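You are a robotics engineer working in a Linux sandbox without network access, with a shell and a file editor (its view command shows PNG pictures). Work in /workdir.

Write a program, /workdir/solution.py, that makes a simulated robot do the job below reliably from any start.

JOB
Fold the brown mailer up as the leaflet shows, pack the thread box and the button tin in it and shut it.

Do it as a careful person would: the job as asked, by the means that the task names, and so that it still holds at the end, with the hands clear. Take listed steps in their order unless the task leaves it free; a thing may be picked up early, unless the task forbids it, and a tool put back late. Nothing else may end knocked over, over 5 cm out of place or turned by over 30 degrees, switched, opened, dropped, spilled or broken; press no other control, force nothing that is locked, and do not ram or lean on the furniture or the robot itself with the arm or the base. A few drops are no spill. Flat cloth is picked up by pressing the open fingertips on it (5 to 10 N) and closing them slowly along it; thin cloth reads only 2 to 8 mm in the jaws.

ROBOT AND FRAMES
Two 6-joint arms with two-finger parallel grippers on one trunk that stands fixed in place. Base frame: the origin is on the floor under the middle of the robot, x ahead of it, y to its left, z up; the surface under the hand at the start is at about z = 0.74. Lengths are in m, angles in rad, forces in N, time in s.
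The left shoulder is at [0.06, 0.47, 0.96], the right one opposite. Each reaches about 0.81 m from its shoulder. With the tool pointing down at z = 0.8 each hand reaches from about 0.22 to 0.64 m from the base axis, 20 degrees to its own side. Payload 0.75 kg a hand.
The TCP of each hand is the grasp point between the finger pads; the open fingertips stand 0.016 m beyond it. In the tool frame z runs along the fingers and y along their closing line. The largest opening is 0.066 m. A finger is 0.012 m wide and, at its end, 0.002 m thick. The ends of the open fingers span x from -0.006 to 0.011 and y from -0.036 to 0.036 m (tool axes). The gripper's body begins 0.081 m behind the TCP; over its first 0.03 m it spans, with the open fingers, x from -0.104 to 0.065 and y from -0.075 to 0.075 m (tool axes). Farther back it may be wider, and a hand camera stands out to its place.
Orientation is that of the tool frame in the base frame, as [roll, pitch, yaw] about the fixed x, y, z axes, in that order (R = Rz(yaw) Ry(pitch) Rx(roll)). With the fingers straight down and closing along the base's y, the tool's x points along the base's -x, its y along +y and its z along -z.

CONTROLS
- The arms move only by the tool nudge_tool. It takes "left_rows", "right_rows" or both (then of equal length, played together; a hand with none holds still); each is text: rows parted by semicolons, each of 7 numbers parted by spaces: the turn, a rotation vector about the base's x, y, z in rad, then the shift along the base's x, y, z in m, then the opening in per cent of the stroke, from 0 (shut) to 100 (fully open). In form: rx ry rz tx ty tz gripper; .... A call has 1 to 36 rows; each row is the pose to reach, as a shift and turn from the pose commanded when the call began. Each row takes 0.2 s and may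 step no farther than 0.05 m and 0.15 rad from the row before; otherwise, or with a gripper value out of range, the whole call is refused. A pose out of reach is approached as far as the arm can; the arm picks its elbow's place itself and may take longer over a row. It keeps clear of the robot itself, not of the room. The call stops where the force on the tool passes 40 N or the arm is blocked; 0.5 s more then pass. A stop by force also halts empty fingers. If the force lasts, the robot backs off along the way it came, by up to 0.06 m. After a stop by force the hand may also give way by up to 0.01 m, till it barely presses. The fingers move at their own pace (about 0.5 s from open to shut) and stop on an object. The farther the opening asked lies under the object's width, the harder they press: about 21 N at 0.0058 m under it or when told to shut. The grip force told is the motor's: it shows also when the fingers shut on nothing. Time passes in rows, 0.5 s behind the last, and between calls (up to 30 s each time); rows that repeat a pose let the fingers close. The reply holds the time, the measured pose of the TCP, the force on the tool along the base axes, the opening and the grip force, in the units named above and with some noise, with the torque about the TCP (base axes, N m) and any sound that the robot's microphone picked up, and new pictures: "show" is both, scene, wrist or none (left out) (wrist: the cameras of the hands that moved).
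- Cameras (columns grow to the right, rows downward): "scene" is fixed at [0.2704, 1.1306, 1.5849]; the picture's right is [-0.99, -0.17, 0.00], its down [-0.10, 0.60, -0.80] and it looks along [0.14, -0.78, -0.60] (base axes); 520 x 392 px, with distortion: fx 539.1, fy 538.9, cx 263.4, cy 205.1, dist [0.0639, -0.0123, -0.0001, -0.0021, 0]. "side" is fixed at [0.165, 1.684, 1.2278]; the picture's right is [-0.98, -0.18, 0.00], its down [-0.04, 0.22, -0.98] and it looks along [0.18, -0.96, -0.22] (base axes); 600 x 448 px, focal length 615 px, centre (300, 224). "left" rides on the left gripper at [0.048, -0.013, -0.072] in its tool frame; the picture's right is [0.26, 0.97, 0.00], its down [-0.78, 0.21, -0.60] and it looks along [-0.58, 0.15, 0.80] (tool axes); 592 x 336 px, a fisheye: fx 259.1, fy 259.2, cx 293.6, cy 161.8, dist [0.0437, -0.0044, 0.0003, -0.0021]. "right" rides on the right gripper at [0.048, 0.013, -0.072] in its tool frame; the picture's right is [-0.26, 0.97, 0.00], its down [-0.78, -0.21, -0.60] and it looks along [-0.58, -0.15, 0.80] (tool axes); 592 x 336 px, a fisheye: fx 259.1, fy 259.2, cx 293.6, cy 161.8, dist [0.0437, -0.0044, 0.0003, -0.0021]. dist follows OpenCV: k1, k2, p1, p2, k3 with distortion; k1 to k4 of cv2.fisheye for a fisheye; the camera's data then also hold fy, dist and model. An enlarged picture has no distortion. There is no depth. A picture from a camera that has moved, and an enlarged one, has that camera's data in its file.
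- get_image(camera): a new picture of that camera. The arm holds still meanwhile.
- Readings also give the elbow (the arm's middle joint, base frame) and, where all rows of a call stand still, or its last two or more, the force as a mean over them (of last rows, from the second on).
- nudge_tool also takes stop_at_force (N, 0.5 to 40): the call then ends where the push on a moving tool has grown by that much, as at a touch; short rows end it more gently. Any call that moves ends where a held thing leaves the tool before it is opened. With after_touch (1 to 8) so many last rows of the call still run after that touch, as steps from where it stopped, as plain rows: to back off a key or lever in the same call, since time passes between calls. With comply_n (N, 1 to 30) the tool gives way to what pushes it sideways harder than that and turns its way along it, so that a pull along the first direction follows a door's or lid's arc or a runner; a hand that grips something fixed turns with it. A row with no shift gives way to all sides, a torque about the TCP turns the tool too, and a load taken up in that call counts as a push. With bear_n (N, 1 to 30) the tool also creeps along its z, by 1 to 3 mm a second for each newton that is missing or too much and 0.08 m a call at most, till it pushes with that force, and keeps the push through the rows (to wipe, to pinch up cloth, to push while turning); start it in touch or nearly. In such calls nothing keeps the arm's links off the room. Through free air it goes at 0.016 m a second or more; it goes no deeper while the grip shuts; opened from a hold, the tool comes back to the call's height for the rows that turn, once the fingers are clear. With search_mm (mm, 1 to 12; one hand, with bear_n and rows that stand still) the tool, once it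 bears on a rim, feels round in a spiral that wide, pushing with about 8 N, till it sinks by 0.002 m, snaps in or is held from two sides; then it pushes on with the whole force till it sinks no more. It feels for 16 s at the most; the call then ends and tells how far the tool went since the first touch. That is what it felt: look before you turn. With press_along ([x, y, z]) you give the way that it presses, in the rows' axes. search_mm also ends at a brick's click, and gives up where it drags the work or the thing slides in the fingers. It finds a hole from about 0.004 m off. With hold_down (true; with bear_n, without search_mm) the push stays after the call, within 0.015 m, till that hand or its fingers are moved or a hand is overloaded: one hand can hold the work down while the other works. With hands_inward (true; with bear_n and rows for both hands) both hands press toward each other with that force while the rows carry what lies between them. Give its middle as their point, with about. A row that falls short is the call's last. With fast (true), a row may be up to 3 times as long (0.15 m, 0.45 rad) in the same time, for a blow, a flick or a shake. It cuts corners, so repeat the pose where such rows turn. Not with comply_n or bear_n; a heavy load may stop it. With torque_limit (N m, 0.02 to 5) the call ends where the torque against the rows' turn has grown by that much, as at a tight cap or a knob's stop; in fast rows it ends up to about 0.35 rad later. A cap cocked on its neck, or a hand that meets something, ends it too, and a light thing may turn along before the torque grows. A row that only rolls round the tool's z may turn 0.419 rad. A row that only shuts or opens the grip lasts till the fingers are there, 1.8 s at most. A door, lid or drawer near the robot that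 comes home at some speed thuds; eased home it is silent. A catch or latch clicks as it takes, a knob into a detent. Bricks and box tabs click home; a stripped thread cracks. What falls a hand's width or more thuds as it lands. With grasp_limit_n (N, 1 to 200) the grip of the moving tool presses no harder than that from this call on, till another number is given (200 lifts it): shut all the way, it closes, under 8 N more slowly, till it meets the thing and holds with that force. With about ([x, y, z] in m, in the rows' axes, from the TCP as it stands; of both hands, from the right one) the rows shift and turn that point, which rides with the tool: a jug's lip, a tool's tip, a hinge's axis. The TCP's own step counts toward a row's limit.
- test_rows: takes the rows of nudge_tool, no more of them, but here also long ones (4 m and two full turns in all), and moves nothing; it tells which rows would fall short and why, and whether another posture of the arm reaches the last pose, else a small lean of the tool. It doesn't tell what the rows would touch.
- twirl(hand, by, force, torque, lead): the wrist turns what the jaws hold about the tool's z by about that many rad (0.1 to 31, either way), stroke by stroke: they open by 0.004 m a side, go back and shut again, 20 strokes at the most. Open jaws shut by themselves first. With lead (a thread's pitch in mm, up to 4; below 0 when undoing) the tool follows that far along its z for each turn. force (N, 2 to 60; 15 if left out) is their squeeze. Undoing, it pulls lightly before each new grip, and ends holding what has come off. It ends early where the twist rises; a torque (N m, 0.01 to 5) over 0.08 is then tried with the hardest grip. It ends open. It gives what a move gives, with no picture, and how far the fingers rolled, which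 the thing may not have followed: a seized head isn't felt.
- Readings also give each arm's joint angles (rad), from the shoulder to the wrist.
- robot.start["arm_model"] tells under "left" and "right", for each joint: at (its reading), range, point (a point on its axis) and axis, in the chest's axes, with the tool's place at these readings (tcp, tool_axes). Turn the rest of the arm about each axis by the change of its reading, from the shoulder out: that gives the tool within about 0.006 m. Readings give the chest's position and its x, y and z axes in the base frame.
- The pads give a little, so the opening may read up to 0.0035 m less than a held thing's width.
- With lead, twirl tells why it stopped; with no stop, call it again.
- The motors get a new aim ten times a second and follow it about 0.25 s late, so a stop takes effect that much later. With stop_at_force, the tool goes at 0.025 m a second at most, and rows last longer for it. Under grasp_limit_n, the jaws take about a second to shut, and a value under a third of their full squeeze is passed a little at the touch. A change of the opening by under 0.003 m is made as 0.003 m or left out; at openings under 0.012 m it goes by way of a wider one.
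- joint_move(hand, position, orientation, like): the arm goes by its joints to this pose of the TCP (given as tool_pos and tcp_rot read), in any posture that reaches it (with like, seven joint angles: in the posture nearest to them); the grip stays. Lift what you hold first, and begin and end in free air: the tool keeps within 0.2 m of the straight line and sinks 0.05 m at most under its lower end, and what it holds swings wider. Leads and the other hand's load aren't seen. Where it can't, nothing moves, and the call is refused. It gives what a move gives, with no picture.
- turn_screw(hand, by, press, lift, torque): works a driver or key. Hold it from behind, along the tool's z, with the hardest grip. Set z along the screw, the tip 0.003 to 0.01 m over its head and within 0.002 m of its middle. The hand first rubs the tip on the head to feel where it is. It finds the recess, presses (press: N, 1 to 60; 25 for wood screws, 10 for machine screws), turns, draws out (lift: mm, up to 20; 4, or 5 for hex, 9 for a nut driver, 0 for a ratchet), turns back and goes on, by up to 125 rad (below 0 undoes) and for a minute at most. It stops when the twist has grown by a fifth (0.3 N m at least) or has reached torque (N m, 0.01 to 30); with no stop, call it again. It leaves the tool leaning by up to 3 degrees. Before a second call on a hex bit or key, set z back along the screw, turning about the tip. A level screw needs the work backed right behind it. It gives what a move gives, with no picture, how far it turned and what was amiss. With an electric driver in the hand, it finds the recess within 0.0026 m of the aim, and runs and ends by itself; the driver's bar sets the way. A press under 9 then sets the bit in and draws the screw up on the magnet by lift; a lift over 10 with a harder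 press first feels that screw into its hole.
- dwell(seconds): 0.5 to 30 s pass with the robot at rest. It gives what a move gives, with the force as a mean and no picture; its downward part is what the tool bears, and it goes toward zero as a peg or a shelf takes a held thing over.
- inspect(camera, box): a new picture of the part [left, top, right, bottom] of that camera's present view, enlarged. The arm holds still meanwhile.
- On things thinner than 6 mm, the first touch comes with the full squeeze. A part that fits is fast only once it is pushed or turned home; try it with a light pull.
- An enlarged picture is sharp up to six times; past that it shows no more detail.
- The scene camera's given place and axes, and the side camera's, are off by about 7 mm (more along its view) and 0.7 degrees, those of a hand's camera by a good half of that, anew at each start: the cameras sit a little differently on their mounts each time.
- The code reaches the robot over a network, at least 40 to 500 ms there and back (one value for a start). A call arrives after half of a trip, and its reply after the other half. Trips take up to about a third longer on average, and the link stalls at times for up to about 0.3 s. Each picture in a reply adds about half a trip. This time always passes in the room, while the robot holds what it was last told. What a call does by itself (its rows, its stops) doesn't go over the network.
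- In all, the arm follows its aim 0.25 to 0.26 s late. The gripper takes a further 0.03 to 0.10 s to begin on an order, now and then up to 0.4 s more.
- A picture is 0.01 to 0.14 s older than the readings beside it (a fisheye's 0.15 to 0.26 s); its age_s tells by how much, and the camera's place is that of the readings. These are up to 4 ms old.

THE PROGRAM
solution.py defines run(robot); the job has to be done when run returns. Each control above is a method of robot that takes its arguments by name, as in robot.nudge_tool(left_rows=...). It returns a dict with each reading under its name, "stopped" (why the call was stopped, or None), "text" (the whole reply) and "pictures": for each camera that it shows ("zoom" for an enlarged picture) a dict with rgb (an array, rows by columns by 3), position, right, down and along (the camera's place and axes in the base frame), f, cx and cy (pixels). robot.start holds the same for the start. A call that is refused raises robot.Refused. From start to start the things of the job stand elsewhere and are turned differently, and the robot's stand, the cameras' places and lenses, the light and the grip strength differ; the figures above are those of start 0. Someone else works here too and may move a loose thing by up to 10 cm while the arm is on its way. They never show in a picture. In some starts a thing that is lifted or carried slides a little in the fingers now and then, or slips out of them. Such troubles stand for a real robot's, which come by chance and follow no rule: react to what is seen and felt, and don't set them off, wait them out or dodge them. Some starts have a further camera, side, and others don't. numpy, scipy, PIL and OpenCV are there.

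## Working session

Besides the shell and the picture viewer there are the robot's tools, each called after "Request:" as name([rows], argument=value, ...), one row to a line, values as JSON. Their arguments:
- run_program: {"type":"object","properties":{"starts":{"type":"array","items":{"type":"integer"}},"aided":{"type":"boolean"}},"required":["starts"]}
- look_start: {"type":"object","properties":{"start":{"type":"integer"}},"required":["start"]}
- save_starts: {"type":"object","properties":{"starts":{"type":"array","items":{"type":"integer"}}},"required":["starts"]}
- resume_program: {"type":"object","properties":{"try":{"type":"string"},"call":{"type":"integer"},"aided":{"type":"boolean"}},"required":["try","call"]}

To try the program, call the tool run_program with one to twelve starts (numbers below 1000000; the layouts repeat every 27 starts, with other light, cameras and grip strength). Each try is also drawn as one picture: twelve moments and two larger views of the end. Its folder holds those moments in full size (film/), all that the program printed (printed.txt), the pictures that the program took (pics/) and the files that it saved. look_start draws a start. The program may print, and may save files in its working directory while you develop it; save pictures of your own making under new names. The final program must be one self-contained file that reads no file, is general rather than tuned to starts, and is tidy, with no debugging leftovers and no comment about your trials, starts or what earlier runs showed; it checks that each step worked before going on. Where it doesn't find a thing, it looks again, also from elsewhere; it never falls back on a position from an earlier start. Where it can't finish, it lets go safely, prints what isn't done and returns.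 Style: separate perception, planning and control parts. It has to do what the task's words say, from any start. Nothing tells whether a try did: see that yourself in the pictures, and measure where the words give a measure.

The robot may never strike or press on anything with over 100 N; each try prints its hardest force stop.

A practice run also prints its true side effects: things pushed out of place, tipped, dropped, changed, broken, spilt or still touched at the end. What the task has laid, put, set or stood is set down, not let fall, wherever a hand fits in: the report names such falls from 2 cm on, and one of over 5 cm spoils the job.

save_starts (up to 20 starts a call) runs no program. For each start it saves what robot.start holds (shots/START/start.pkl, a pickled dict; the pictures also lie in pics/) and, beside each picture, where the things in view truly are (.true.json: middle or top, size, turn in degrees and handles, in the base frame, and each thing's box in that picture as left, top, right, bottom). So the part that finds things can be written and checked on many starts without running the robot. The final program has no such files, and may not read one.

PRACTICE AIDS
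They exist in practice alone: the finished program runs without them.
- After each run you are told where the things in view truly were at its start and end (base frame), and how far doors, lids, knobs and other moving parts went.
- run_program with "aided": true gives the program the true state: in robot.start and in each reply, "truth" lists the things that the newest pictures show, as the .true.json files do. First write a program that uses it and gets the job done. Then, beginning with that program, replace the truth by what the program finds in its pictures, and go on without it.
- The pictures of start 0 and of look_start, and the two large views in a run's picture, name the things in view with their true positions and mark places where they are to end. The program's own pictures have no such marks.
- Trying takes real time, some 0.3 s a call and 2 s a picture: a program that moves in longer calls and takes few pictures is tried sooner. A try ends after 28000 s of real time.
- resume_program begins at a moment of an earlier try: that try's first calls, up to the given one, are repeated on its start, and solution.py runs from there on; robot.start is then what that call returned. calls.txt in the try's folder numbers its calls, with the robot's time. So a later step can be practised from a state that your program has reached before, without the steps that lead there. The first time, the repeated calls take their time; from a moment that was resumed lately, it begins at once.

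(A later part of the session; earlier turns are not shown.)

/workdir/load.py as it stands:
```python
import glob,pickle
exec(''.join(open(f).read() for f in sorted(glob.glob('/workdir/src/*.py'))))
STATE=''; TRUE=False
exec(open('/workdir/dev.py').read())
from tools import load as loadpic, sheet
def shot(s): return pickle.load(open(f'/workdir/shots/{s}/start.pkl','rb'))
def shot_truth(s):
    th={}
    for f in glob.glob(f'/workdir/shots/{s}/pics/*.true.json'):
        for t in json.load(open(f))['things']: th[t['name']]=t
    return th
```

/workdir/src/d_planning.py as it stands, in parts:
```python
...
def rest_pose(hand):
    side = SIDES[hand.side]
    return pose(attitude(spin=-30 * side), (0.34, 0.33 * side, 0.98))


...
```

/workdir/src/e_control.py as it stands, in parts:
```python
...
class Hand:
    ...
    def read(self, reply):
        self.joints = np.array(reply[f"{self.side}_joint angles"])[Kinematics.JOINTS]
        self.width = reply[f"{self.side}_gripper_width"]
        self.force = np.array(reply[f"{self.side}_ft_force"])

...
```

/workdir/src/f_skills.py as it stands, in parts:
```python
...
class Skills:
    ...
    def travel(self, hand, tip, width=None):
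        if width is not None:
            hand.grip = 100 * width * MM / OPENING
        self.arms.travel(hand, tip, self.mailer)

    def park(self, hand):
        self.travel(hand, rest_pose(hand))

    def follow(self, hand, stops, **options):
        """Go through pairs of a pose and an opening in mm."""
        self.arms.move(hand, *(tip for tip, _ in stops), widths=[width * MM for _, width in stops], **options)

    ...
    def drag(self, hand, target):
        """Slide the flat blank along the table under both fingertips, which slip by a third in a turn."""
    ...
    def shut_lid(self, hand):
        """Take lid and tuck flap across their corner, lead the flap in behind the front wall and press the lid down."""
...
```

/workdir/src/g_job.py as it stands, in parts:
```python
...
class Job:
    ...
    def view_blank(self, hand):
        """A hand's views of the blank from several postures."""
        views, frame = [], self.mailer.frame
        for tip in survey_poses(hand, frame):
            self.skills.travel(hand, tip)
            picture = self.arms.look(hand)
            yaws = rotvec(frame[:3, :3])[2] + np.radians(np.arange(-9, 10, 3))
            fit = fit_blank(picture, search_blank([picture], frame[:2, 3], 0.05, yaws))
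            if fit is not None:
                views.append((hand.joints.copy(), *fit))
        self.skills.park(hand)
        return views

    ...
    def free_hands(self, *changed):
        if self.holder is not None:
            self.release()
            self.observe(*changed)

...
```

```bash
cd /workdir && cat src/g_job.py dev.py exp.py build.py
```

```text
# ---------------------------------------------------------------- the job

Step = namedtuple("Step", "purpose act done place holder hold_kind", defaults=(None, None))


class Job:
    """Decides what to do next from what it sees, and checks each step."""

    def __init__(self, robot):
        self.arms = Arms(robot)
        self.mailer = Mailer(None)
        self.skills = Skills(self.arms, self.mailer)
        self.goods = [Good("thread box", (80, 46, 18), "red", False), Good("button tin", (53, 53, 17), "blue", True)]
        self.places, self.table_edge = None, None
        self.holder, self.hold_kind = None, None

    # Looking

    def survey(self):
        """Find the blank, and calibrate arms and cameras on it."""
        arms, mailer = self.arms, self.mailer
        for side, hand in arms.hands.items():
            found = find_mount(Picture(arms.robot.start["pictures"][side]), hand.mount)
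            if found is not None:
                hand.seen_mount, hand.mount_weight = found
            hand.mount = hand.seen_mount
            arms.anchor(hand)
        arms.play({hand: hand.swing([hand.joints_for(rest_pose(hand))]) for hand in arms.hands.values()})
        for _ in range(3):
            before = arms.look_over_scene()
            pictures = [before] + [arms.look(hand) for hand in arms.hands.values()]
            mailer.frame = search_blank(pictures, (0.35, 0.1), 0.25, np.radians(np.arange(-60, 61, 4)))
            self.table_edge = self.table_edge or mailer.frame[0, 3] - 0.1
            views = {hand: self.view_blank(hand) for hand in arms.hands.values()}
            if min(map(len, views.values())) >= 3 and not blank_has_moved(before, arms.look_over_scene(), mailer):
                mailer.frame = calibrate(views, mailer.frame)
                self.places = work_places(self.table_edge, mailer.frame[2, 3])
                return
        raise Failure("the flat mailer is not to be seen")

    def view_blank(self, hand):
        """A hand's views of the blank from several postures."""
        views, frame = [], self.mailer.frame
        for tip in survey_poses(hand, frame):
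            self.skills.travel(hand, tip)
            picture = self.arms.look(hand)
            yaws = rotvec(frame[:3, :3])[2] + np.radians(np.arange(-9, 10, 3))
            fit = fit_blank(picture, search_blank([picture], frame[:2, 3], 0.05, yaws))
            if fit is not None:
                views.append((hand.joints.copy(), *fit))
        self.skills.travel(hand, rest_pose(hand))
        return views

    def observe(self, *changed):
        """Measure the mailer's place and creases with the free hands' cameras; while in doubt, look again from elsewhere."""
        hands = [hand for hand in self.arms.hands.values() if hand is not self.holder and not len(hand.load)]
        pictures = []
        for tips in zip(*(watch_poses(hand, self.mailer) for hand in hands)):
            for hand, tip in zip(hands, tips):
                self.skills.travel(hand, tip, 66)
            pictures += map(self.arms.look, hands)
            if self.measure(pictures, changed):
                return
        raise Failure("the mailer is not to be made out")

    def measure(self, pictures, changed):
        seen, fit = track(pictures, self.mailer, changed)
        if fit > GOOD_FIT:
            self.mailer.frame, self.mailer.angles = seen.frame, seen.angles
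        return fit > GOOD_FIT

    def sees(self, good, share):
        """Whether the right hand's camera shows so much of a good's outline; its place is noted even if it shows less."""
        frame, seen = locate(self.arms.look(self.arms.right), good, self.table_edge)
        good.frame = frame if seen > 0.3 else None
        return seen > share

    def find(self, good):
        """Look for a good where it was last seen, then all over the table."""
        for spot in ([] if good.frame is None else [good.frame[:3, 3]]) + list(SEARCH_SPOTS):
            for _ in range(2):
                self.skills.travel(self.arms.right, look_down_pose(self.arms.right, spot), 66)
                if self.sees(good, 0.6):
                    return
                if good.frame is None:
                    break
                spot = good.frame[:3, 3]
        raise Failure(f"the {good.name} is not to be found")

    # Holding and placing the mailer

    def release(self):
        if self.holder is not None:
            hand, self.holder = self.holder, None
            self.skills.let_go(hand)

    def hold(self, hand, kind, place):
        """Take hold of the mailer; a hand that has its front wall also slides it to the place."""
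        if (self.holder, self.hold_kind) != (hand, kind):
            self.free_hands()
            getattr(self.skills, f"hold_{kind}")(hand)
            self.holder, self.hold_kind = hand, kind
        if kind == "front":
            self.skills.slide(hand, place)
        expected = self.mailer.frame
        self.observe()
        if not lies_at(self.mailer, expected, 0.014, 8):
            self.free_hands()

    def free_hands(self, *changed):
        if self.holder is not None:
            self.release()
            self.observe(*changed)

    def bring(self, place, hand):
        """Move the mailer to a place, with this hand if it can."""
        if self.mailer.angles["front"] < 60:
            self.free_hands()
            self.skills.drag(self.arms.left, place)
            self.observe()
        else:
            hand = easiest([hand, self.arms.other(hand)], lambda hand: front_ease(hand, self.mailer, place), 0.1)
            self.hold(hand, "front", place)

    def prepare(self, place, holder, kind, exactly):
        """Have the mailer lie at a place, held by that hand in that way."""
        for _ in range(6):
            if not lies_at(self.mailer, place, *((0.01, 4) if exactly else (0.02, 8))):
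                self.bring(place, holder or self.arms.left)
            elif holder is None:
                return self.free_hands()
            elif (self.holder, self.hold_kind) != (holder, kind):
                self.hold(holder, kind, place)
                exactly = False
            else:
                return
        raise Failure("the mailer does not stay in its place")

    def recover(self):
        """After a move that went wrong, draw both hands back and see how things stand."""
        self.holder = None
        for hand in self.arms.hands.values():
            self.skills.withdraw(hand)
        self.observe(*CREASES)

    # Steps

    def prise_front(self):
        self.skills.prise_front(self.arms.left)
        self.observe("front")

    def fold_front(self):
        self.skills.fold_front(self.arms.left)
        self.observe("front")

    def lift_back(self):
        self.skills.slip_under_lid(self.arms.left)
        self.release()
        self.skills.hold_flat(self.arms.right)
        self.holder, self.hold_kind = self.arms.right, "flat"
        self.skills.lift_back(self.arms.left)
        self.observe("back")

    def fold_back(self):
        self.skills.fold_back(self.arms.left)
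        self.observe("back", "lid")

    def fold_ear(self, hand, end):
        self.skills.fold_ear(hand, end)
        self.observe(f"{hand.side} {end} ear", end)

    def raise_side(self, hand):
        self.skills.raise_side(hand)
        self.observe(f"{hand.side} outer")

    def roll_side(self, hand):
        """Roll a side in till its tab clicks. It can only do so while the back wall stands upright."""
        arms, skills, other = self.arms, self.skills, self.arms.other(hand)
        if self.mailer.angles["back"] < 86:
            skills.nudge_back(hand)
            self.observe("back")
        clicks = arms.clicks
        skills.roll_side(hand)
        if arms.clicks == clicks:
            skills.stroke_side(hand)
        if arms.clicks == clicks:
            self.release()
            skills.press_back_ear(other)
            self.holder, self.hold_kind = other, "ear"
        if arms.clicks == clicks:
            skills.stroke_side(hand)
        skills.let_go(hand)
        self.observe(f"{hand.side} outer", f"{hand.side} top", f"{hand.side} inner", "back")

    def pack(self, good):
        hand = self.arms.right
        if not len(hand.load):
            self.find(good)
            self.skills.travel(hand, shifted(choose_grasp(hand, good), 0.08 * UP), 66)
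            if not self.sees(good, 0.6):
                self.find(good)
            self.skills.pick_up(hand, good)
        self.observe()
        self.skills.put_in(hand, good)
        self.observe()
        self.sees(good, 0.3)

    def make_room(self):
        self.skills.push_left(self.arms.right)
        self.observe()
        self.sees(self.goods[0], 0.3)

    def fold_wing(self, hand):
        self.skills.fold_wing(hand)
        self.free_hands(f"{hand.side} wing")

    def fold_tuck(self):
        self.skills.fold_tuck(self.arms.right)
        self.observe("tuck")

    def shut_lid(self):
        self.skills.shut_lid(self.arms.left)
        self.observe("lid", "tuck")

    def place_in_mailer(self, good):
        return np.full(3, np.inf) if good.frame is None else apply(inverse(self.mailer.frame), good.frame[:3, 3]) / MM

    def is_packed(self, good):
        return (np.abs(self.place_in_mailer(good)[:2]) < (30, 62)).all()

    def steps(self):
        """The job in the leaflet's order."""
        left, right, (box, tin) = self.arms.left, self.arms.right, self.goods

        def folded(least, *names):
            return lambda: all(self.mailer.angles[name] > least for name in names)

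        def ears(hand, holder, kind):
            return [Step(f"fold the {hand.side} {end} ear in", partial(self.fold_ear, hand, end),
                         folded(55, f"{hand.side} {end} ear"), 1, holder, kind) for end in ("back", "front")]

        def side(hand, holder, place):
            return [Step(f"raise the {hand.side} side", partial(self.raise_side, hand),
                         folded(30, f"{hand.side} outer"), place, holder, "front"),
                    Step(f"roll the {hand.side} side in", partial(self.roll_side, hand),
                         folded(75, f"{hand.side} outer"), 2, holder, "front")]

        return [
            Step("prise the front wall up", self.prise_front, folded(10, "front"), 0, right, "flat"),
            Step("fold the front wall", self.fold_front, folded(72, "front"), 0, right, "flat"),
            Step("lift the back wall", self.lift_back, folded(28, "back"), 1, right, "front"),
            Step("fold the back wall", self.fold_back, folded(72, "back"), 1, right, "flat"),
            *ears(left, right, "flat"),
            *ears(right, left, "front"),
            *side(right, left, 1),
            *side(left, right, 2),
            Step("pack the thread box", partial(self.pack, box), partial(self.is_packed, box), 2),
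            Step("make room for the button tin", self.make_room, lambda: 33 < self.place_in_mailer(box)[1] < 62, 2),
            Step("pack the button tin", partial(self.pack, tin), partial(self.is_packed, tin), 2),
            Step("fold the left wing in", partial(self.fold_wing, left), folded(76, "left wing"), 2, right, "side"),
            Step("fold the tuck flap in", self.fold_tuck, folded(45, "tuck"), 2, left, "side"),
            Step("fold the right wing in", partial(self.fold_wing, right), folded(76, "right wing"), 2, left, "side"),
            Step("shut the lid", self.shut_lid, folded(84, "lid"), 2),
        ]

    def carry_out(self, step):
        """Try a step till it is seen to be done."""
        trouble = "it did not hold"
        for attempt in range(4):
            if step.done():
                return
            try:
                self.prepare(self.places[step.place], step.holder, step.hold_kind, attempt > 0)
                step.act()
            except Failure as failure:
                trouble = failure
                self.recover()
        if not step.done():
            raise Failure(trouble)

# ---- development harness
import pickle, zlib, base64, json, traceback
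np.set_printoptions(precision=1, suppress=True, linewidth=200)
class Spy:
    def __init__(s, robot, calls=0): s._r=robot; s.start=robot.start; s.Refused=robot.Refused; s.calls=calls; s.log=[]; s.obs=[]; s.truth={}; s.arms=None; s.t=0; s._t(robot.start)
    def _t(s,r):
        s.t=r.get('t',s.t)
        for t in r.get('truth',[]): s.truth[t['name'].replace('brown mailer ','')]=dict(t,call=s.calls)
    def __getattr__(s,n):
        f=getattr(s._r,n)
        def g(**kw):
            r=f(**kw); s.calls+=1; s._t(r)
            e=dict(call=s.calls,fn=n,kw={k:v for k,v in kw.items() if not k.endswith('rows')},moved=[k[:-5] for k in kw if k.endswith('rows')],r={k:v for k,v in r.items() if k!='pictures'},
                   where=[(x.name,x.lineno) for x in traceback.extract_stack()[-8:-1]])
            if s.arms:
                e['hands']={k:dict(aim=h.aim.copy(),cmd=h.command.copy(),heading=h.heading.copy(),trim=h.trim.copy(),offsets=h.offsets.copy(),mount=h.mount.copy(),joints=h.joints.copy(),grip=h.grip) for k,h in s.arms.hands.items()}
                e['frame']=s.job.mailer.frame
            s.log.append(e)
            if r.get('heard'): say('  [%d] heard %s'%(s.calls,r['heard']))
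            if r.get('stopped'): say('  [%d] %s'%(s.calls,'(left tool)' if 'left the tool' in r['stopped'] else r['stopped'][11:70]))
            return r
        return g
LOG=[]
def say(*a): LOG.append(' '.join(map(str,a)))
def checkpoint(job,name):
    A=job.arms; sp=A.robot; r=A.reply; A.robot=A.reply=None
    class P(pickle.Pickler):
        def reducer_override(s,o):
            if isinstance(o,type) and o.__name__ in CLASSES: return str,('@'+o.__name__,)
            if type(o).__name__ in CLASSES and not isinstance(o,type): return dict,(),None,None,iter([('@',type(o).__name__)]+list(o.__dict__.items()))
            return NotImplemented
    with open(f'ck_{name}.pkl','wb') as f: P(f).dump((sp.calls,job))
    A.robot,A.reply=sp,r
CLASSES=('Job','Arms','Hand','Kinematics','Mailer','Good','Skills')
def loadobj(o,seen=None):
    seen={} if seen is None else seen
    if isinstance(o,(dict,list)) and id(o) in seen: return seen[id(o)]
    if isinstance(o,dict) and '@' in o:
        x=seen[id(o)]=object.__new__(globals()[o['@']]); x.__dict__.update({k:loadobj(v,seen) for k,v in o.items() if k!='@'}); return x
    if isinstance(o,dict): x=seen[id(o)]={}; x.update({k:loadobj(v,seen) for k,v in o.items()}); return x
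    if isinstance(o,list): return [loadobj(v,seen) for v in o]
    return o
def begin(robot):
    if STATE:
        calls,o=pickle.loads(zlib.decompress(base64.b64decode(STATE))); job=loadobj(o); sp=Spy(robot,calls); job.arms.robot=sp
    else:
        sp=Spy(robot); job=Job(sp); job.cams={c:{k:v for k,v in d.items() if k!='rgb'} for c,d in robot.start['pictures'].items() if c in('scene','side')}; job.at=0
    sp.arms=job.arms; sp.job=job; return job
def sh(k): return ''.join(w[0] for w in k.split()).upper() if ' ' in k else k
TN={n:n+' wall' for n in('front','back','left outer','right outer','left inner','right inner')}
TN.update({'left top':'left wall top','right top':'right wall top','left wing':'left lid wing','right wing':'right lid wing','tuck':'tuck flap'})
def fing(job,hand,tag=''):
    Mi=inverse(job.mailer.frame); w=hand.width/2+.0003
    f=lambda T:' '.join('(%.0f %.0f %.0f)'%tuple(p) for p in apply(Mi@T,[[0,w,0],[0,-w,0]] if w>.002 else [[0,0,0]])*1000)
    say(' ',hand.side[0],tag,f(hand.tip),'miss (%.0f %.0f %.0f)'%tuple(Mi[:3,:3]@(hand.tip-hand.goal)[:3,3]*1000),'w%.1f'%(hand.width*1000),'F(%.0f %.0f %.0f)'%tuple(Mi[:3,:3]@hand.force))
def zoom(job,c,half=.24,at=(0,0,.05)):
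    p=Picture(dict(job.cams[c],rgb=np.zeros((4,4,3)))); P=apply(job.mailer.frame,at); px=p.project(P); r=p.focal[0]*half/np.linalg.norm(P-p.frame[:3,3])
    W,H=(520,392) if c=='scene' else (600,448)
    b=[int(max(0,px[0]-r)),int(max(0,px[1]-r*.75)),int(min(W,px[0]+r)),int(min(H,px[1]+r*.75))]
    return job.arms.robot.inspect(camera=c,box=b)['pictures']['zoom']
def fresh(job,c0): return {k:t for k,t in job.arms.robot.truth.items() if t['call']>c0}
def angles_of(T): return {n:T[TN.get(n,n)]['now'] for n in PANELS if TN.get(n,n) in T}
def line(T,only=None):
    m=T.get('brown mailer')
    return ('(%.0f %.0f %.0f y%.0f t%.0f) '%(*np.array(m['centre'])*1000,m['yaw']+90,m['tilt']) if m else '(?) ')+' '.join('%s=%.0f'%(sh(n),a) for n,a in angles_of(T).items() if (only is None and abs(a)>2) or (only and only(n,a)))
def snap(job,cams=('side','scene'),half=.17,at=(0,0,.05),tag=''):
    c0=job.arms.robot.calls
    for c in cams:
        if c in job.cams: zoom(job,c,half,at)
    say('  S[%d]'%job.arms.robot.calls,tag,line(fresh(job,c0)))
def jpeg(a): return cv2.imencode('.png',np.asarray(a,np.uint8))[1].tobytes()
look0=Arms.look
def look(self,hand):
    name=hand.side
    raw={}; P=Picture.__init__
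    def init(s,data,frame=None): raw.update(data); P(s,data,frame)
    Picture.__init__=init
    try: p=look0(self,hand)
    finally: Picture.__init__=P
    p.raw=dict(raw,rgb=jpeg(raw['rgb']),name=name); return p
Arms.look=look
def record(job,pictures,kind,changed,T):
    sp=job.arms.robot
    sp.obs.append(dict(call=sp.calls,kind=kind,changed=changed,step=job.at,frame=job.mailer.frame.copy(),angles=dict(job.mailer.angles),truth=T,holder=job.holder and job.holder.side,
        pics=[(p.raw,p.frame) for p in pictures],hands={k:(h.joints.copy(),h.width,h.offsets) for k,h in job.arms.hands.items()}))
def since(job,n):
    sp=job.arms.robot; return fresh(job,[e['call'] for e in sp.log if e['fn']=='get_image'][-n]-1)
measure0,sees0,recover0,track0,locate0=Job.measure,Job.sees,Job.recover,track,locate
LAST={}
def track(*a): LAST['t']=track0(*a); return LAST['t']
def locate(p,*a): LAST['p']=p; LAST['l']=locate0(p,*a); return LAST['l']
def measure(job,pictures,changed):
    sp=job.arms.robot; T=since(job,len(pictures)); record(job,pictures,'mailer',changed,T); old=dict(job.mailer.angles)
    ok=measure0(job,pictures,changed); m,q=LAST['t']; t=T.get('brown mailer'); A=angles_of(T); yaw=np.degrees(rotvec(m.frame[:3,:3])[2]); few=len(changed)<9
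    say(' O[%d] q%.2f (%.0f %.0f y%.0f)'%(sp.calls,q,*m.frame[:2,3]*1000,yaw),'d(%.0f %.0f %.0f)'%(*(m.frame[:2,3]-t['centre'][:2])*1000,yaw-t['yaw']-90) if t else '','t%.0f'%t['tilt'] if t and t['tilt']>2 else '',
        ' '.join('%s=%.0f/%s'%(sh(n),a,'%.0f'%A[n] if n in A else '?') for n,a in m.angles.items() if (few and n in changed) or abs(a-old[n])>4 or abs(a-A.get(n,a))>5))
    return ok
def sees(job,good,share):
    ok=sees0(job,good,share); T=since(job,1); record(job,[LAST['p']],'good',good.name,T); t=T.get(good.name); f,q=LAST['l']
    say(' G[%d]'%job.arms.robot.calls,good.name,'q%.2f'%q,'' if good.frame is None else 'uv(%.0f %.0f)'%tuple(job.place_in_mailer(good)[:2]),
        '' if t is None else 'z%.0f t%.0f'%(t['centre'][2]*1000,t['tilt']),'' if t is None or f is None else 'd(%.0f %.0f %.0f)'%(*(f[:2,3]-t['centre'][:2])*1000,0 if good.round else (np.degrees(rotvec(f[:3,:3])[2])-t['yaw']+90)%180-90))
    return ok
def trouble(e): return '%s %s'%(str(e)[:90],' '.join('%s:%d'%(f.name,f.lineno) for f in traceback.extract_tb(e.__traceback__)[1:] if f.name not in('play','move','follow','line')))
def recover(job):
    import sys; say(' RECOVER[%d]'%job.arms.robot.calls,trouble(sys.exc_info()[1]))
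    if STRICT: raise RuntimeError('strict')
    recover0(job)
STRICT=False
Job.measure,Job.sees,Job.recover=measure,sees,recover
def go(job,last=99):
    if job.places is None: job.survey(); job.observe()
    for k,s in enumerate(job.steps()):
        if job.at<=k<=last:
            job.at=k; checkpoint(job,'%02d'%k); say('#%d [%d] t%.0f %s'%(k,job.arms.robot.calls,job.arms.robot.t,s[0])); job.carry_out(s); job.at=k+1
def run(robot):
    job=begin(robot); out='DONE'
    try: experiment(job)
    except Exception as e: out='FAILURE %s %s'%(type(e).__name__,trouble(e)); say(out)
    checkpoint(job,'end'); pickle.dump(job.arms.robot.log,open('log.pkl','wb')); pickle.dump(job.arms.robot.obs,open('obs.pkl','wb'))
    open('say.txt','w').write('\n'.join(LOG)+'\n'); print('step',job.at,out[:200])
def experiment(job): go(job)
import sys,glob,zlib,base64,pickle
# build.py final | build.py exp.py [checkpoint.pkl] [-t (truth in place of perception)]
true='-t' in sys.argv; a=[x for x in sys.argv if x!='-t']
src=''.join(open(f).read() for f in sorted(glob.glob('src/*.py')))
if a[1]!='final':
    st=''
    if len(a)>2:
        b=open(a[2],'rb').read(); st=base64.b64encode(zlib.compress(b)).decode(); print('resume at call',pickle.loads(b)[0])
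    src+='\nTRUE=%r\nSTATE=%r\n'%(true,st)+open('dev.py').read()+open(a[1]).read()
compile(src,'solution.py','exec')
open('solution.py','w').write(src.rstrip()+'\n')
```

```bash
cd /workdir && cat dry.py && python3 - <<'E'
import re
p='src/g_job.py'; s=open(p).read()
s=s.replace("""            self.free_hands()
            self.skills.drag(self.arms.left, place)""","""            self.free_hands()
            self.skills.park(self.arms.right)
            self.skills.drag(self.arms.left, place)""")
s=s.replace("""    def shut_lid(self):
        self.skills.shut_lid""","""    def shut_lid(self):
        self.skills.park(self.arms.right)
        self.skills.shut_lid""")
s=s.replace("        self.skills.travel(hand, rest_pose(hand))\n        return views","        self.skills.park(hand)\n        return views")
open(p,'w').write(s)
p='src/f_skills.py'; s=open(p).read()
s=s.replace("""    def follow(self, hand, stops""","""    def park(self, hand):
        self.travel(hand, rest_pose(hand))

    def follow(self, hand, stops""")
open(p,'w').write(s)
E
```

```text
# dry.py layouts... [-f] [-v]: kinematic dry run of the whole job with ideal outcomes; prints tight joint margins and close approaches
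from sim import *
import sys, inspect as I
EXPECT={'nudge_back':{'back':83}}
def wrapskill(n):
    f=getattr(Skills,n)
    def g(s,hand,*a):
        r=f(s,hand,*a); A=s.mailer.angles; A.update(EXPECT.get(n,{})); d=hand.side
        if n=='fold_ear': A[a[0]]=70
        if n=='stroke_side' and (d=='left' or '-e' not in sys.argv): s.arms.clicks+=1
        if n=='stroke_side': A['back']=89
        if n=='push_left': JOB.goods[0].frame=s.mailer.frame@pose(position=(0,.044,0))
        return r
    setattr(Skills,n,g)
for n in [*EXPECT,'fold_ear','stroke_side','push_left']: wrapskill(n)
class Fake:
    calls=0; Refused=KeyError; t=0
    def __init__(s,st): s.start=st
    def rep(s):
        r={'stopped':None,'text':''}
        for k,h in JOB.arms.hands.items():
            w=h.grip*OPENING/100
            fs={f.function:f.frame for f in I.stack(0)}
            if w==0 and 'pack' in fs: w=fs['pack'].f_locals['good'].size[1]
            if 'prise_front' in fs and k=='left': w=.065
            r[k+'_joint angles']=np.insert(h.aim,2,0); r[k+'_gripper_width']=max(w,.002); r[k+'_ft_force']=[0,0,0]; r[k+'_grip_force']=0
        return r
    def __getattr__(s,n): return lambda **kw: s.rep()
Arms.look=lambda s,n:None; Job.measure=lambda *a:True; Job.sees=lambda *a:True
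def rec(job): raise
Job.recover=rec
play0=Arms.play; T=[0]; SEEN={}
def play(self,paths,grips=None,**kw):
    st=[f for f in I.stack(0)[1:] if f.function not in('move','set_grip','press','settle','follow','pinch','touch_down','slip_under','g')]
    tr=st[0].function=='travel'; where=[f for f in st if f.function!='travel'][0]; M=JOB.mailer
    for h,p in paths.items():
        o=self.other(h); m=min(h.kinematics.margin(q) for q in p); T[0]+=.2*len(p)+.8
        sub=p[::max(1,len(p)//5)]+p[-1:]; c={}; g=99
        if '-c' in sys.argv:
            g=min(hand_gap((h.side,h.tip_at(q),h.grip*.66),(o.side,o.goal,o.grip*.66)) for q in sub)
            for q in sub:
                for k,d in contacts(h.side,h.tip_at(q),h.grip*.66,M.frame,M.angles,4).items():
                    if k[0][0]!='f' or '-f' in sys.argv or tr: c[k]=min(d,c.get(k,99))
        if m<.1 or g<15 or c: print(' ',JOB.at,where.function,where.lineno,'T' if tr else '',h.side,'margin %.2f gap %.0f'%(m,g),fmt(c))
    play0(self,paths,grips,**kw)
Arms.play=play
for n in [int(a) for a in sys.argv[1:] if a[0]!='-']:
    t=shot_truth(n); JOB=job=Job(Fake(shot(n))); m=t['brown mailer']; job.mailer.frame=place(*m['centre'][:2],m['yaw']+90); job.places=work_places(m['centre'][0]-.1,.7415); T[0]=0
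    for g in job.goods: x=t[g.name]; g.frame=flat_pose(*x['centre'][:2],np.radians(x['yaw']),.744)
    for h in job.arms.hands.values(): h.aim=h.joints=h.joints_for(rest_pose(h)); h.command=h.kinematics.forward(h.aim)
    try:
        job.at=-1; job.observe()
        for job.at,s in enumerate(job.steps()): job.carry_out(s)
        print(n,'done %.0f s'%T[0])
    except Failure as e:
        import traceback; print(n,'FAILURE step',job.at,e,[(f.name,f.lineno) for f in traceback.extract_tb(e.__traceback__)][2:])
```

```bash
cd /workdir && python3 dry.py 20 && python3 build.py exp.py
```

```text
20 done 622 s
```

Request:
run_program(starts=[20,1], aided=true)

```text
start 20: the program ran to its end; ended at 794 s after 347 calls; force stops 2, the hardest at 43 N; side effects: parcel left back ear is still touched; picture: runs/060_start20/film.png
truly, at the start (base frame, m): brown mailer middle [0.335, 0.095, 0.741], turned -80.0 degrees; thread box middle [0.421, -0.202, 0.753], turned 24.0 degrees; brown mailer inside top [0.339, 0.095, 0.743], turned -80.0 degrees; button tin middle [0.461, -0.277, 0.752], turned 38.0 degrees; brown mailer back wall middle [0.415, 0.109, 0.741], turned to -0.0 degrees (shut 90.0, open 0.0); brown mailer front wall middle [0.256, 0.08, 0.741], turned to -0.0 degrees (shut 90.0, open 0.0); brown mailer left outer wall middle [0.314, 0.211, 0.741], turned to -0.0 degrees (shut 90.0, open 0.0); brown mailer right outer wall middle [0.356, -0.022, 0.741], turned to -0.0 degrees (shut 90.0, open 0.0); brown mailer left back ear middle [0.394, 0.214, 0.741], turned to 0.0 degrees (shut 90.0, open 0.0); brown mailer left front ear middle [0.238, 0.186, 0.741], turned to -0.0 degrees (shut 90.0, open 0.0); brown mailer right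 back ear middle [0.432, 0.003, 0.741], turned to 0.0 degrees (shut 90.0, open 0.0); brown mailer right front ear middle [0.276, -0.025, 0.741], turned to -0.0 degrees (shut 90.0, open 0.0); brown mailer left wall top middle [0.308, 0.243, 0.741], turned to -0.0 degrees (shut 90.0, open 0.0); brown mailer right wall top middle [0.362, -0.054, 0.741], turned to -0.0 degrees (shut 90.0, open 0.0); brown mailer lid middle [0.493, 0.123, 0.741], turned to -0.0 degrees (shut 90.0, open 0.0); brown mailer left inner wall middle [0.303, 0.275, 0.741], turned to -0.0 degrees (shut 90.0, open 0.0)
truly, at the end (base frame, m): brown mailer middle [0.356, 0.103, 0.743], turned -91.0 degrees; thread box middle [0.421, -0.202, 0.753], turned 24.0 degrees; brown mailer inside top [0.36, 0.103, 0.745], turned -91.0 degrees; button tin middle [0.461, -0.277, 0.752], turned 38.0 degrees; brown mailer left back ear middle [0.385, 0.187, 0.768], turned to 92.0 degrees (shut 90.0, open 0.0); brown mailer left front ear middle [0.324, 0.19, 0.773], turned to 88.3 degrees (shut 90.0, open 0.0); brown mailer left outer wall middle [0.358, 0.221, 0.742], turned to 2.1 degrees (shut 90.0, open 0.0); brown mailer left lid wing middle [0.398, 0.202, 0.85], turned to 8.0 degrees (shut 90.0, open 0.0); brown mailer left wall top middle [0.359, 0.253, 0.742], turned to 0.3 degrees (shut 90.0, open 0.0); brown mailer back wall middle [0.406, 0.102, 0.773], turned to 92.8 degrees (shut 90.0, open 0.0); brown mailer front wall middle [0.299, 0.105, 0.772], turned to 80.4 degrees (shut 90.0, open 0.0); brown mailer left inner wall middle [0.36, 0.285, 0.743], turned to 0.2 degrees (shut 90.0, open 0.0); brown mailer lid middle [0.399, 0.104, 0.852], turned to 3.6 degrees (shut 90.0, open 0.0); brown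 mailer right lid wing middle [0.397, 0.005, 0.854], turned to -0.6 degrees (shut 90.0, open 0.0); brown mailer tuck flap middle [0.39, 0.105, 0.927], turned to -0.0 degrees (shut 90.0, open 0.0); brown mailer right inner wall middle [0.353, 0.002, 0.805], turned to 54.5 degrees (shut 90.0, open 0.0)
truly, parts that move: brown mailer back wall turns from 90 (shut) to 0 (open) degrees: -0 at the start, -0 to 142.5 on the way, 92.8 at the end; brown mailer front wall turns from 90 (shut) to 0 (open) degrees: -0 at the start, -0 to 136 on the way, 80.4 at the end; brown mailer left outer wall turns from 90 (shut) to 0 (open) degrees: -0 at the start, -0.1 to 3.5 on the way, 2.1 at the end; brown mailer right outer wall turns from 90 (shut) to 0 (open) degrees: -0 at the start, -0 to 90.7 on the way, 45.1 at the end; brown mailer left back ear turns from 90 (shut) to 0 (open) degrees: 0 at the start, -13.3 to 156.5 on the way, 92 at the end; brown mailer left front ear turns from 90 (shut) to 0 (open) degrees: -0 at the start, -5.8 to 154 on the way, 88.3 at the end; brown mailer right back ear turns from 90 (shut) to 0 (open) degrees: 0 at the start, -13.3 to 156.5 on the way, 92.8 at the end; brown mailer right front ear turns from 90 (shut) to 0 (open) degrees: -0 at the start, -2 to 157.9 on the way, 81.3 at the end
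step 9 FAILURE Failure stopped in row 6 (right hand): the force on the tool passed its limit at 40 N (the reading experiment:1898 go:1891 carry_out:1773

start 1: the program ran to its end; ended at 1005 s after 514 calls; force stops 7, the hardest at 57 N; side effects: none; picture: runs/060_start1/film.png
truly, at the start (base frame, m): brown mailer middle [0.313, 0.189, 0.741], turned -86.0 degrees; thread box middle [0.367, -0.094, 0.753], turned -76.0 degrees; brown mailer inside top [0.317, 0.19, 0.743], turned -86.0 degrees; button tin middle [0.286, -0.119, 0.752], turned -62.0 degrees; brown mailer back wall middle [0.394, 0.196, 0.741], turned to -0.0 degrees (shut 90.0, open 0.0); brown mailer left back ear middle [0.384, 0.303, 0.741], turned to 0.0 degrees (shut 90.0, open 0.0); brown mailer lid middle [0.473, 0.202, 0.741], turned to -0.0 degrees (shut 90.0, open 0.0); brown mailer left lid wing middle [0.466, 0.3, 0.741], turned to 0.0 degrees (shut 90.0, open 0.0); brown mailer left outer wall middle [0.304, 0.307, 0.741], turned to -0.0 degrees (shut 90.0, open 0.0); brown mailer left wall top middle [0.301, 0.34, 0.741], turned to -0.0 degrees (shut 90.0, open 0.0); brown mailer right back ear middle [0.401, 0.088, 0.741], turned to 0.0 degrees (shut 90.0, open 0.0); brown mailer tuck flap middle [0.549, 0.207, 0.741], turned to -0.0 degrees (shut 90.0, open 0.0); brown mailer right lid wing middle [0.481, 0.103, 0.741], turned to 0.0 degrees (shut 90.0, open 0.0); brown mailer left inner wall middle [0.299, 0.372, 0.741], turned to -0.0 degrees (shut 90.0, open 0.0); brown mailer front wall middle [0.233, 0.183, 0.741], turned to 0.0 degrees (shut 90.0, open 0.0); brown mailer left front ear middle [0.225, 0.29, 0.741], turned to -0.0 degrees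 (shut 90.0, open 0.0)
truly, at the end (base frame, m): brown mailer middle [0.354, 0.091, 0.741], turned -89.0 degrees; thread box middle [0.366, -0.098, 0.753], turned -78.0 degrees; brown mailer inside top [0.358, 0.091, 0.743], turned -89.0 degrees; button tin middle [0.285, -0.122, 0.752], turned -64.0 degrees; brown mailer left lid wing middle [0.416, 0.191, 0.85], turned to 7.6 degrees (shut 90.0, open 0.0); brown mailer right lid wing middle [0.424, -0.006, 0.849], turned to -0.4 degrees (shut 90.0, open 0.0); brown mailer left inner wall middle [0.351, 0.202, 0.821], turned to 10.3 degrees (shut 90.0, open 0.0); brown mailer tuck flap middle [0.432, 0.093, 0.924], turned to -0.3 degrees (shut 90.0, open 0.0); brown mailer right inner wall middle [0.357, -0.019, 0.804], turned to 49.5 degrees (shut 90.0, open 0.0); brown mailer left wall top middle [0.351, 0.215, 0.791], turned to 52.3 degrees (shut 90.0, open 0.0); brown mailer lid middle [0.421, 0.093, 0.849], turned to 0.8 degrees (shut 90.0, open 0.0); brown mailer right wall top middle [0.357, -0.042, 0.783], turned to 53.7 degrees (shut 90.0, open 0.0); brown mailer left back ear middle [0.385, 0.178, 0.773], turned to 87.1 degrees (shut 90.0, open 0.0); brown mailer left outer wall middle [0.351, 0.198, 0.765], turned to 51.7 degrees (shut 90.0, open 0.0); brown mailer right back ear middle [0.39, 0.006, 0.773], turned to 87.9 degrees (shut 90.0, open 0.0); brown mailer left front ear middle [0.319, 0.177, 0.772], turned to 85.9 degrees (shut 90.0, open 0.0)
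truly, parts that move: brown mailer back wall turns from 90 (shut) to 0 (open) degrees: -0 at the start, -0 to 140.1 on the way, 81.3 at the end; brown mailer left back ear turns from 90 (shut) to 0 (open) degrees: 0 at the start, -9.9 to 153.1 on the way, 87.1 at the end; brown mailer lid turns from 90 (shut) to 0 (open) degrees: -0 at the start, -1.1 to 11.4 on the way, 0.8 at the end; brown mailer left lid wing turns from 90 (shut) to 0 (open) degrees: 0 at the start, 0 to 25 on the way, 7.6 at the end; brown mailer left outer wall turns from 90 (shut) to 0 (open) degrees: -0 at the start, -2 to 91.7 on the way, 51.7 at the end; brown mailer left wall top turns from 90 (shut) to 0 (open) degrees: -0 at the start, -0.9 to 92.3 on the way, 52.3 at the end; brown mailer right back ear turns from 90 (shut) to 0 (open) degrees: 0 at the start, -8.1 to 154.7 on the way, 87.9 at the end; brown mailer tuck flap turns from 90 (shut) to 0 (open) degrees: -0 at the start, -0.3 to 0.1 on the way, -0.3 at the end
step 11 FAILURE Failure stopped in row 10 (left hand): the force on the tool passed its limit at 56 N (the reading experiment:1898 go:1891 carry_out:1773
```

```bash
cd /workdir; cat runs/060_start20/say.txt
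```

```text
 O[35] q0.94 (336 92 y10) d(1 -3 -0)  
#0 [35] t74 prise the front wall up
 O[50] q0.99 (372 206 y4) d(1 -2 -0)  
 O[56] q1.00 (371 205 y4) d(1 -2 -1)  
  [68] (left tool)
 O[73] q1.00 (370 203 y4) d(0 -1 -0)  front=17/19
#1 [73] t154 fold the front wall
 O[83] q0.98 (389 198 y-3) d(-0 -1 -1)  front=81/80
#2 [83] t185 lift the back wall
 O[89] q1.00 (389 197 y-3) d(0 -2 -1)  
 O[99] q1.00 (355 215 y0) d(-0 -1 -1)  
 O[118] q0.87 (350 204 y-0) d(1 -2 -0)  front=81/80 back=40/39 LW=0/9
#3 [118] t253 fold the back wall
 O[124] q0.92 (349 205 y-0) d(0 -1 -0)  back=85/84 lid=4/5 LW=0/9
#4 [124] t280 fold the left back ear in
  [125] (left tool)
 O[136] q0.93 (349 205 y0) d(-0 -1 -1)  back=73/73 LBE=88/90 LW=1/8
#5 [136] t312 fold the left front ear in
 O[146] q0.94 (348 205 y0) d(-1 -1 -1)  front=71/69 LFE=89/? LW=1/8
#6 [146] t342 fold the right back ear in
 O[152] q0.94 (349 203 y0) d(1 -3 0)  LW=1/8
 O[160] q0.94 (355 221 y-0) d(2 -2 -0)  LW=2/8
 O[170] q0.95 (355 223 y0) d(1 -1 -1)  back=72/70 LW=2/8 RBE=88/88
#7 [170] t388 fold the right front ear in
 O[180] q0.99 (353 223 y0) d(-1 -2 -1)  front=89/88 RFE=78/91
#8 [180] t416 raise the right side
 O[190] q0.99 (356 225 y-1) d(2 -0 -1)  RO=49/49 RFE=78/91
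#9 [190] t438 roll the right side in
 O[196] q0.99 (353 94 y-0) d(1 0 -0)  RFE=77/91
 O[203] q0.99 (352 94 y-0) d(1 -1 -0)  back=86/84 RFE=77/91
  [208] row 2 (right hand): the force on the tool passed its limit 
 RECOVER[208] stopped in row 2 (right hand): the force on the tool passed its limit at 43 N (the reading roll_side:1676 roll_side:1352
 O[218] q0.96 (360 116 y-0) d(1 -2 -0)  front=81/? RT=40/50 RI=28/17 RFE=49/89 RBE=53/88
 O[228] q1.00 (356 96 y-1) d(0 -3 -0)  back=80/79 RFE=49/89 RBE=53/88
 O[235] q0.99 (355 97 y-1) d(-1 -2 -0)  back=84/84 RFE=49/89 RBE=53/88
 O[261] q0.92 (353 98 y-1) d(-0 1 0)  front=81/80 back=92/93 RO=49/? RT=-19/? RI=110/51
 O[268] q0.96 (352 95 y-2) d(0 -2 -1)  back=85/? RT=-18/50 RI=112/46 RFE=48/81 RBE=54/88
 O[278] q0.95 (354 99 y-2) d(0 0 -1)  back=80/80 RI=111/46 RFE=48/86 RBE=54/88
 O[285] q0.95 (354 99 y-2) d(0 0 -1)  back=84/84 RFE=48/86 RBE=54/88
  [294] row 6 (right hand): the force on the tool passed its limit 
 RECOVER[294] stopped in row 6 (right hand): the force on the tool passed its limit at 40 N (the reading roll_side:1678 stroke_side:1364
 O[304] q0.95 (355 100 y-1) d(1 -2 -0)  front=81/? LFE=93/88 RO=48/48 RT=55/50 RI=66/47 RFE=59/91 RBE=69/88
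 O[314] q0.97 (353 97 y-1) d(-0 -2 -0)  back=81/80 RI=65/46 RFE=59/91
 O[321] q0.97 (353 97 y-1) d(0 -3 -0)  back=85/84 RI=64/46 RFE=59/91
 O[347] q0.92 (355 103 y-2) d(-1 0 -1)  front=82/80 back=92/93 RO=44/? RT=64/? RI=66/54
FAILURE Failure stopped in row 6 (right hand): the force on the tool passed its limit at 40 N (the reading experiment:1898 go:1891 carry_out:1773
```

```bash
cd /workdir && cat runs/060_start1/say.txt; cat lg2.py
```

```text
 O[35] q0.98 (315 192 y5) d(2 3 1)  
#0 [35] t65 prise the front wall up
 O[50] q1.00 (355 222 y0) d(2 2 0)  
 O[56] q1.00 (352 221 y1) d(1 3 0)  
  [69] (left tool)
 O[74] q1.00 (352 218 y1) d(1 2 -0)  front=21/18
#1 [74] t134 fold the front wall
 O[84] q1.00 (365 214 y-4) d(1 2 0)  front=83/82
#2 [84] t163 lift the back wall
 O[90] q0.99 (366 214 y-4) d(2 2 0)  
 O[101] q0.99 (358 211 y0) d(1 2 0)  
  [118] row 14 (right hand): the force on the tool passed its limit
 RECOVER[118] stopped in row 14 (right hand): the force on the tool passed its limit at 40 N (the readin lift_back:1654 lift_back:1274
 O[127] q0.99 (365 204 y-6) d(2 2 -0)  LW=11/? RT=11/9
 O[137] q0.99 (354 212 y0) d(-0 2 -1)  
  [154] row 14 (right hand): the force on the tool passed its limit
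 RECOVER[154] stopped in row 14 (right hand): the force on the tool passed its limit at 40 N (the readin lift_back:1654 lift_back:1274
 O[163] q0.99 (358 204 y-3) d(2 3 0)  front=82/82
 O[172] q0.98 (355 214 y1) d(2 2 0)  
 O[191] q1.00 (366 204 y-5) d(0 3 -0)  front=83/82 back=1/-0
 O[197] q0.99 (368 203 y-5) d(2 2 -0)  
 O[207] q0.99 (354 215 y1) d(-1 3 -0)  
 O[226] q0.88 (352 206 y-1) d(-0 5 -0)  back=42/41
#3 [226] t397 fold the back wall
 O[232] q0.96 (353 203 y-1) d(2 2 -0)  back=82/82 lid=0/1
#4 [232] t422 fold the left back ear in
  [233] (left tool)
 O[244] q0.92 (354 203 y-2) d(2 3 0)  back=71/71 LBE=88/?
#5 [244] t452 fold the left front ear in
 O[254] q0.93 (354 202 y-2) d(2 2 0)  front=71/71 LFE=81/?
#6 [254] t479 fold the right back ear in
 O[260] q0.82 (354 202 y-2) d(2 2 0)  
 O[269] q0.73 (355 219 y1) d(-0 5 1)  
 O[279] q0.71 (356 217 y1) d(2 2 1)  back=70/70 RBE=88/88
 O[281] q0.72 (356 216 y1) d(2 1 1)  back=69/70 RBE=85/88
#7 [281] t524 fold the right front ear in
 O[291] q0.77 (357 218 y1) d(3 2 1)  front=86/86 RFE=71/86
#8 [291] t552 raise the right side
 O[301] q0.73 (355 219 y0) d(1 3 0)  RO=46/46 RFE=71/86
#9 [301] t571 roll the right side in
 O[307] q0.67 (354 92 y-1) d(2 -2 0)  RFE=71/86
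 O[309] q0.67 (354 93 y-1) d(2 -1 0)  RFE=70/86
 O[311] q0.74 (354 93 y-1) d(2 -1 0)  RFE=72/86
 O[318] q0.90 (353 98 y-1) d(1 4 0)  back=81/82 RFE=71/86
  [322] row 4 (right hand): the force on the tool passed its limit 
 RECOVER[322] stopped in row 4 (right hand): the force on the tool passed its limit at 40 N (the reading roll_side:1676 roll_side:1350
 O[332] q0.95 (356 115 y-3) d(3 2 1)  front=83/? RO=51/51 RT=47/48 RFE=67/86 RBE=80/88
 O[341] q0.82 (355 96 y-1) d(2 2 1)  RFE=67/86 RBE=80/88
 O[348] q0.98 (354 98 y-1) d(1 3 1)  back=82/82 RFE=67/86 RBE=80/88
 O[374] q0.86 (352 97 y-1) d(2 5 -0)  back=92/92 RO=87/? RT=102/? RI=88/58
#10 [374] t723 raise the left side
 O[381] q0.90 (352 94 y-1) d(2 2 0)  back=82/? LT=-7/0 LI=4/? RO=52/52 RT=23/54 RI=71/50 RFE=65/86 RBE=80/88
 O[392] q0.87 (355 91 y-0) d(2 2 -0)  RO=51/45 RT=24/59 RI=71/55 RFE=65/86 RBE=80/88
 O[402] q0.80 (359 85 y-2) d(1 0 -0)  LO=49/? RO=51/44 RT=25/60 RI=71/55 RFE=65/86 RBE=80/88
#11 [402] t772 roll the left side in
 O[409] q0.88 (360 87 y-1) d(2 2 1)  back=84/82 LFE=81/86 RO=51/44 RT=27/60 RI=71/55 RFE=65/86 RBE=80/88
  [412] row 10 (left hand): the force on the tool passed its limit 
 RECOVER[412] stopped in row 10 (left hand): the force on the tool passed its limit at 57 N (the reading roll_side:1676 roll_side:1349
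 O[422] q0.90 (361 85 y-1) d(3 2 0)  LT=24/38 LI=26/10 LFE=30/86 RO=43/? RT=33/54 RI=69/50 RBE=79/88
 O[433] q0.85 (356 94 y0) d(2 2 0)  LI=25/10 LFE=31/86 RT=35/60 RI=70/56 RFE=68/86 RBE=80/88
 O[440] q0.89 (355 93 y1) d(1 2 -0)  back=82/82 LI=24/10 LFE=34/86 RT=36/60 RI=71/56 RFE=68/86 RBE=80/88
  [443] row 10 (left hand): the force on the tool passed its limit 
 RECOVER[443] stopped in row 10 (left hand): the force on the tool passed its limit at 53 N (the reading roll_side:1676 roll_side:1349
 O[453] q0.92 (355 94 y2) d(2 3 -0)  LT=24/46 LI=34/10 LFE=46/86 RT=35/54 RI=68/50 RBE=84/88
 O[463] q0.86 (354 93 y1) d(2 3 0)  LI=34/10 LFE=47/86 RT=36/60 RI=69/56 RFE=70/86
 O[470] q0.87 (353 92 y2) d(1 2 1)  back=83/82 LFE=46/86 RT=36/60 RI=69/56 RFE=70/86
  [474] row 2 (left hand): the force on the tool passed its limit a
 RECOVER[474] stopped in row 2 (left hand): the force on the tool passed its limit at 46 N (the readings roll_side:1676 roll_side:1350
 O[484] q0.90 (353 90 y2) d(2 3 -0)  LT=23/48 LI=39/10 LBE=92/87 RT=35/54 RI=68/50 RFE=70/86 RBE=90/88
 O[494] q0.86 (359 94 y-0) d(3 1 -0)  LI=38/10 LFE=47/86 RT=36/59 RI=69/54 RFE=70/86
 O[501] q0.87 (357 94 y0) d(2 2 0)  back=82/82 LI=38/10 LFE=47/86 RT=37/60 RI=69/55 RFE=70/86
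  [504] row 10 (left hand): the force on the tool passed its limit 
 RECOVER[504] stopped in row 10 (left hand): the force on the tool passed its limit at 56 N (the reading roll_side:1676 roll_side:1349
 O[514] q0.91 (356 94 y2) d(2 3 1)  LT=22/52 LI=43/10 LFE=48/86 LBE=88/87 RT=35/54 RI=69/50
FAILURE Failure stopped in row 10 (left hand): the force on the tool passed its limit at 56 N (the reading experiment:1898 go:1891 carry_out:1773
import sys
from load import *
# lg2.py RUNPAT side from to : per-call fingertips in the mailer frame
np.set_printoptions(precision=1,suppress=True,linewidth=200)
d=glob.glob('runs/'+sys.argv[1])[0]; s=sys.argv[2]
log=pickle.load(open(d+'/log.pkl','rb')); H=Hand(s,shot(20)); c,o=pickle.load(open(d+'/ck_end.pkl','rb')); H=loadobj(o).arms.hands[s]
f=lambda T,w:' '.join('(%.0f %.0f %.1f)'%tuple(p) for p in apply(Mi@T,[[0,w/2,0],[0,-w/2,0]] if w>.012 else [[0,0,0]])*1000)
for e in log:
    r=e['r']
    if int(sys.argv[3])<=e['call']<=int(sys.argv[4]) and s+'_joint angles' in r:
        h=e['hands'][s]; H.read(r); H.aim=h['aim']; Mi=inverse(e['frame']); w=[x for x in e['where'] if x[0] not in('play','g','move','follow')]
        print(e['call'],w[-1][0][:9],''.join(m[0] for m in e['moved']),f(H.tip,H.width),'miss(%.0f %.0f %.0f)'%tuple(Mi[:3,:3]@(H.tip-H.goal)[:3,3]*1000),'F(%.0f %.0f %.0f)'%tuple(Mi[:3,:3]@H.force),'w%.1f g%.0f'%(H.width*1000,r[s+'_grip_force']),(r['stopped'] or '')[11:60],r.get('heard') or '')
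```

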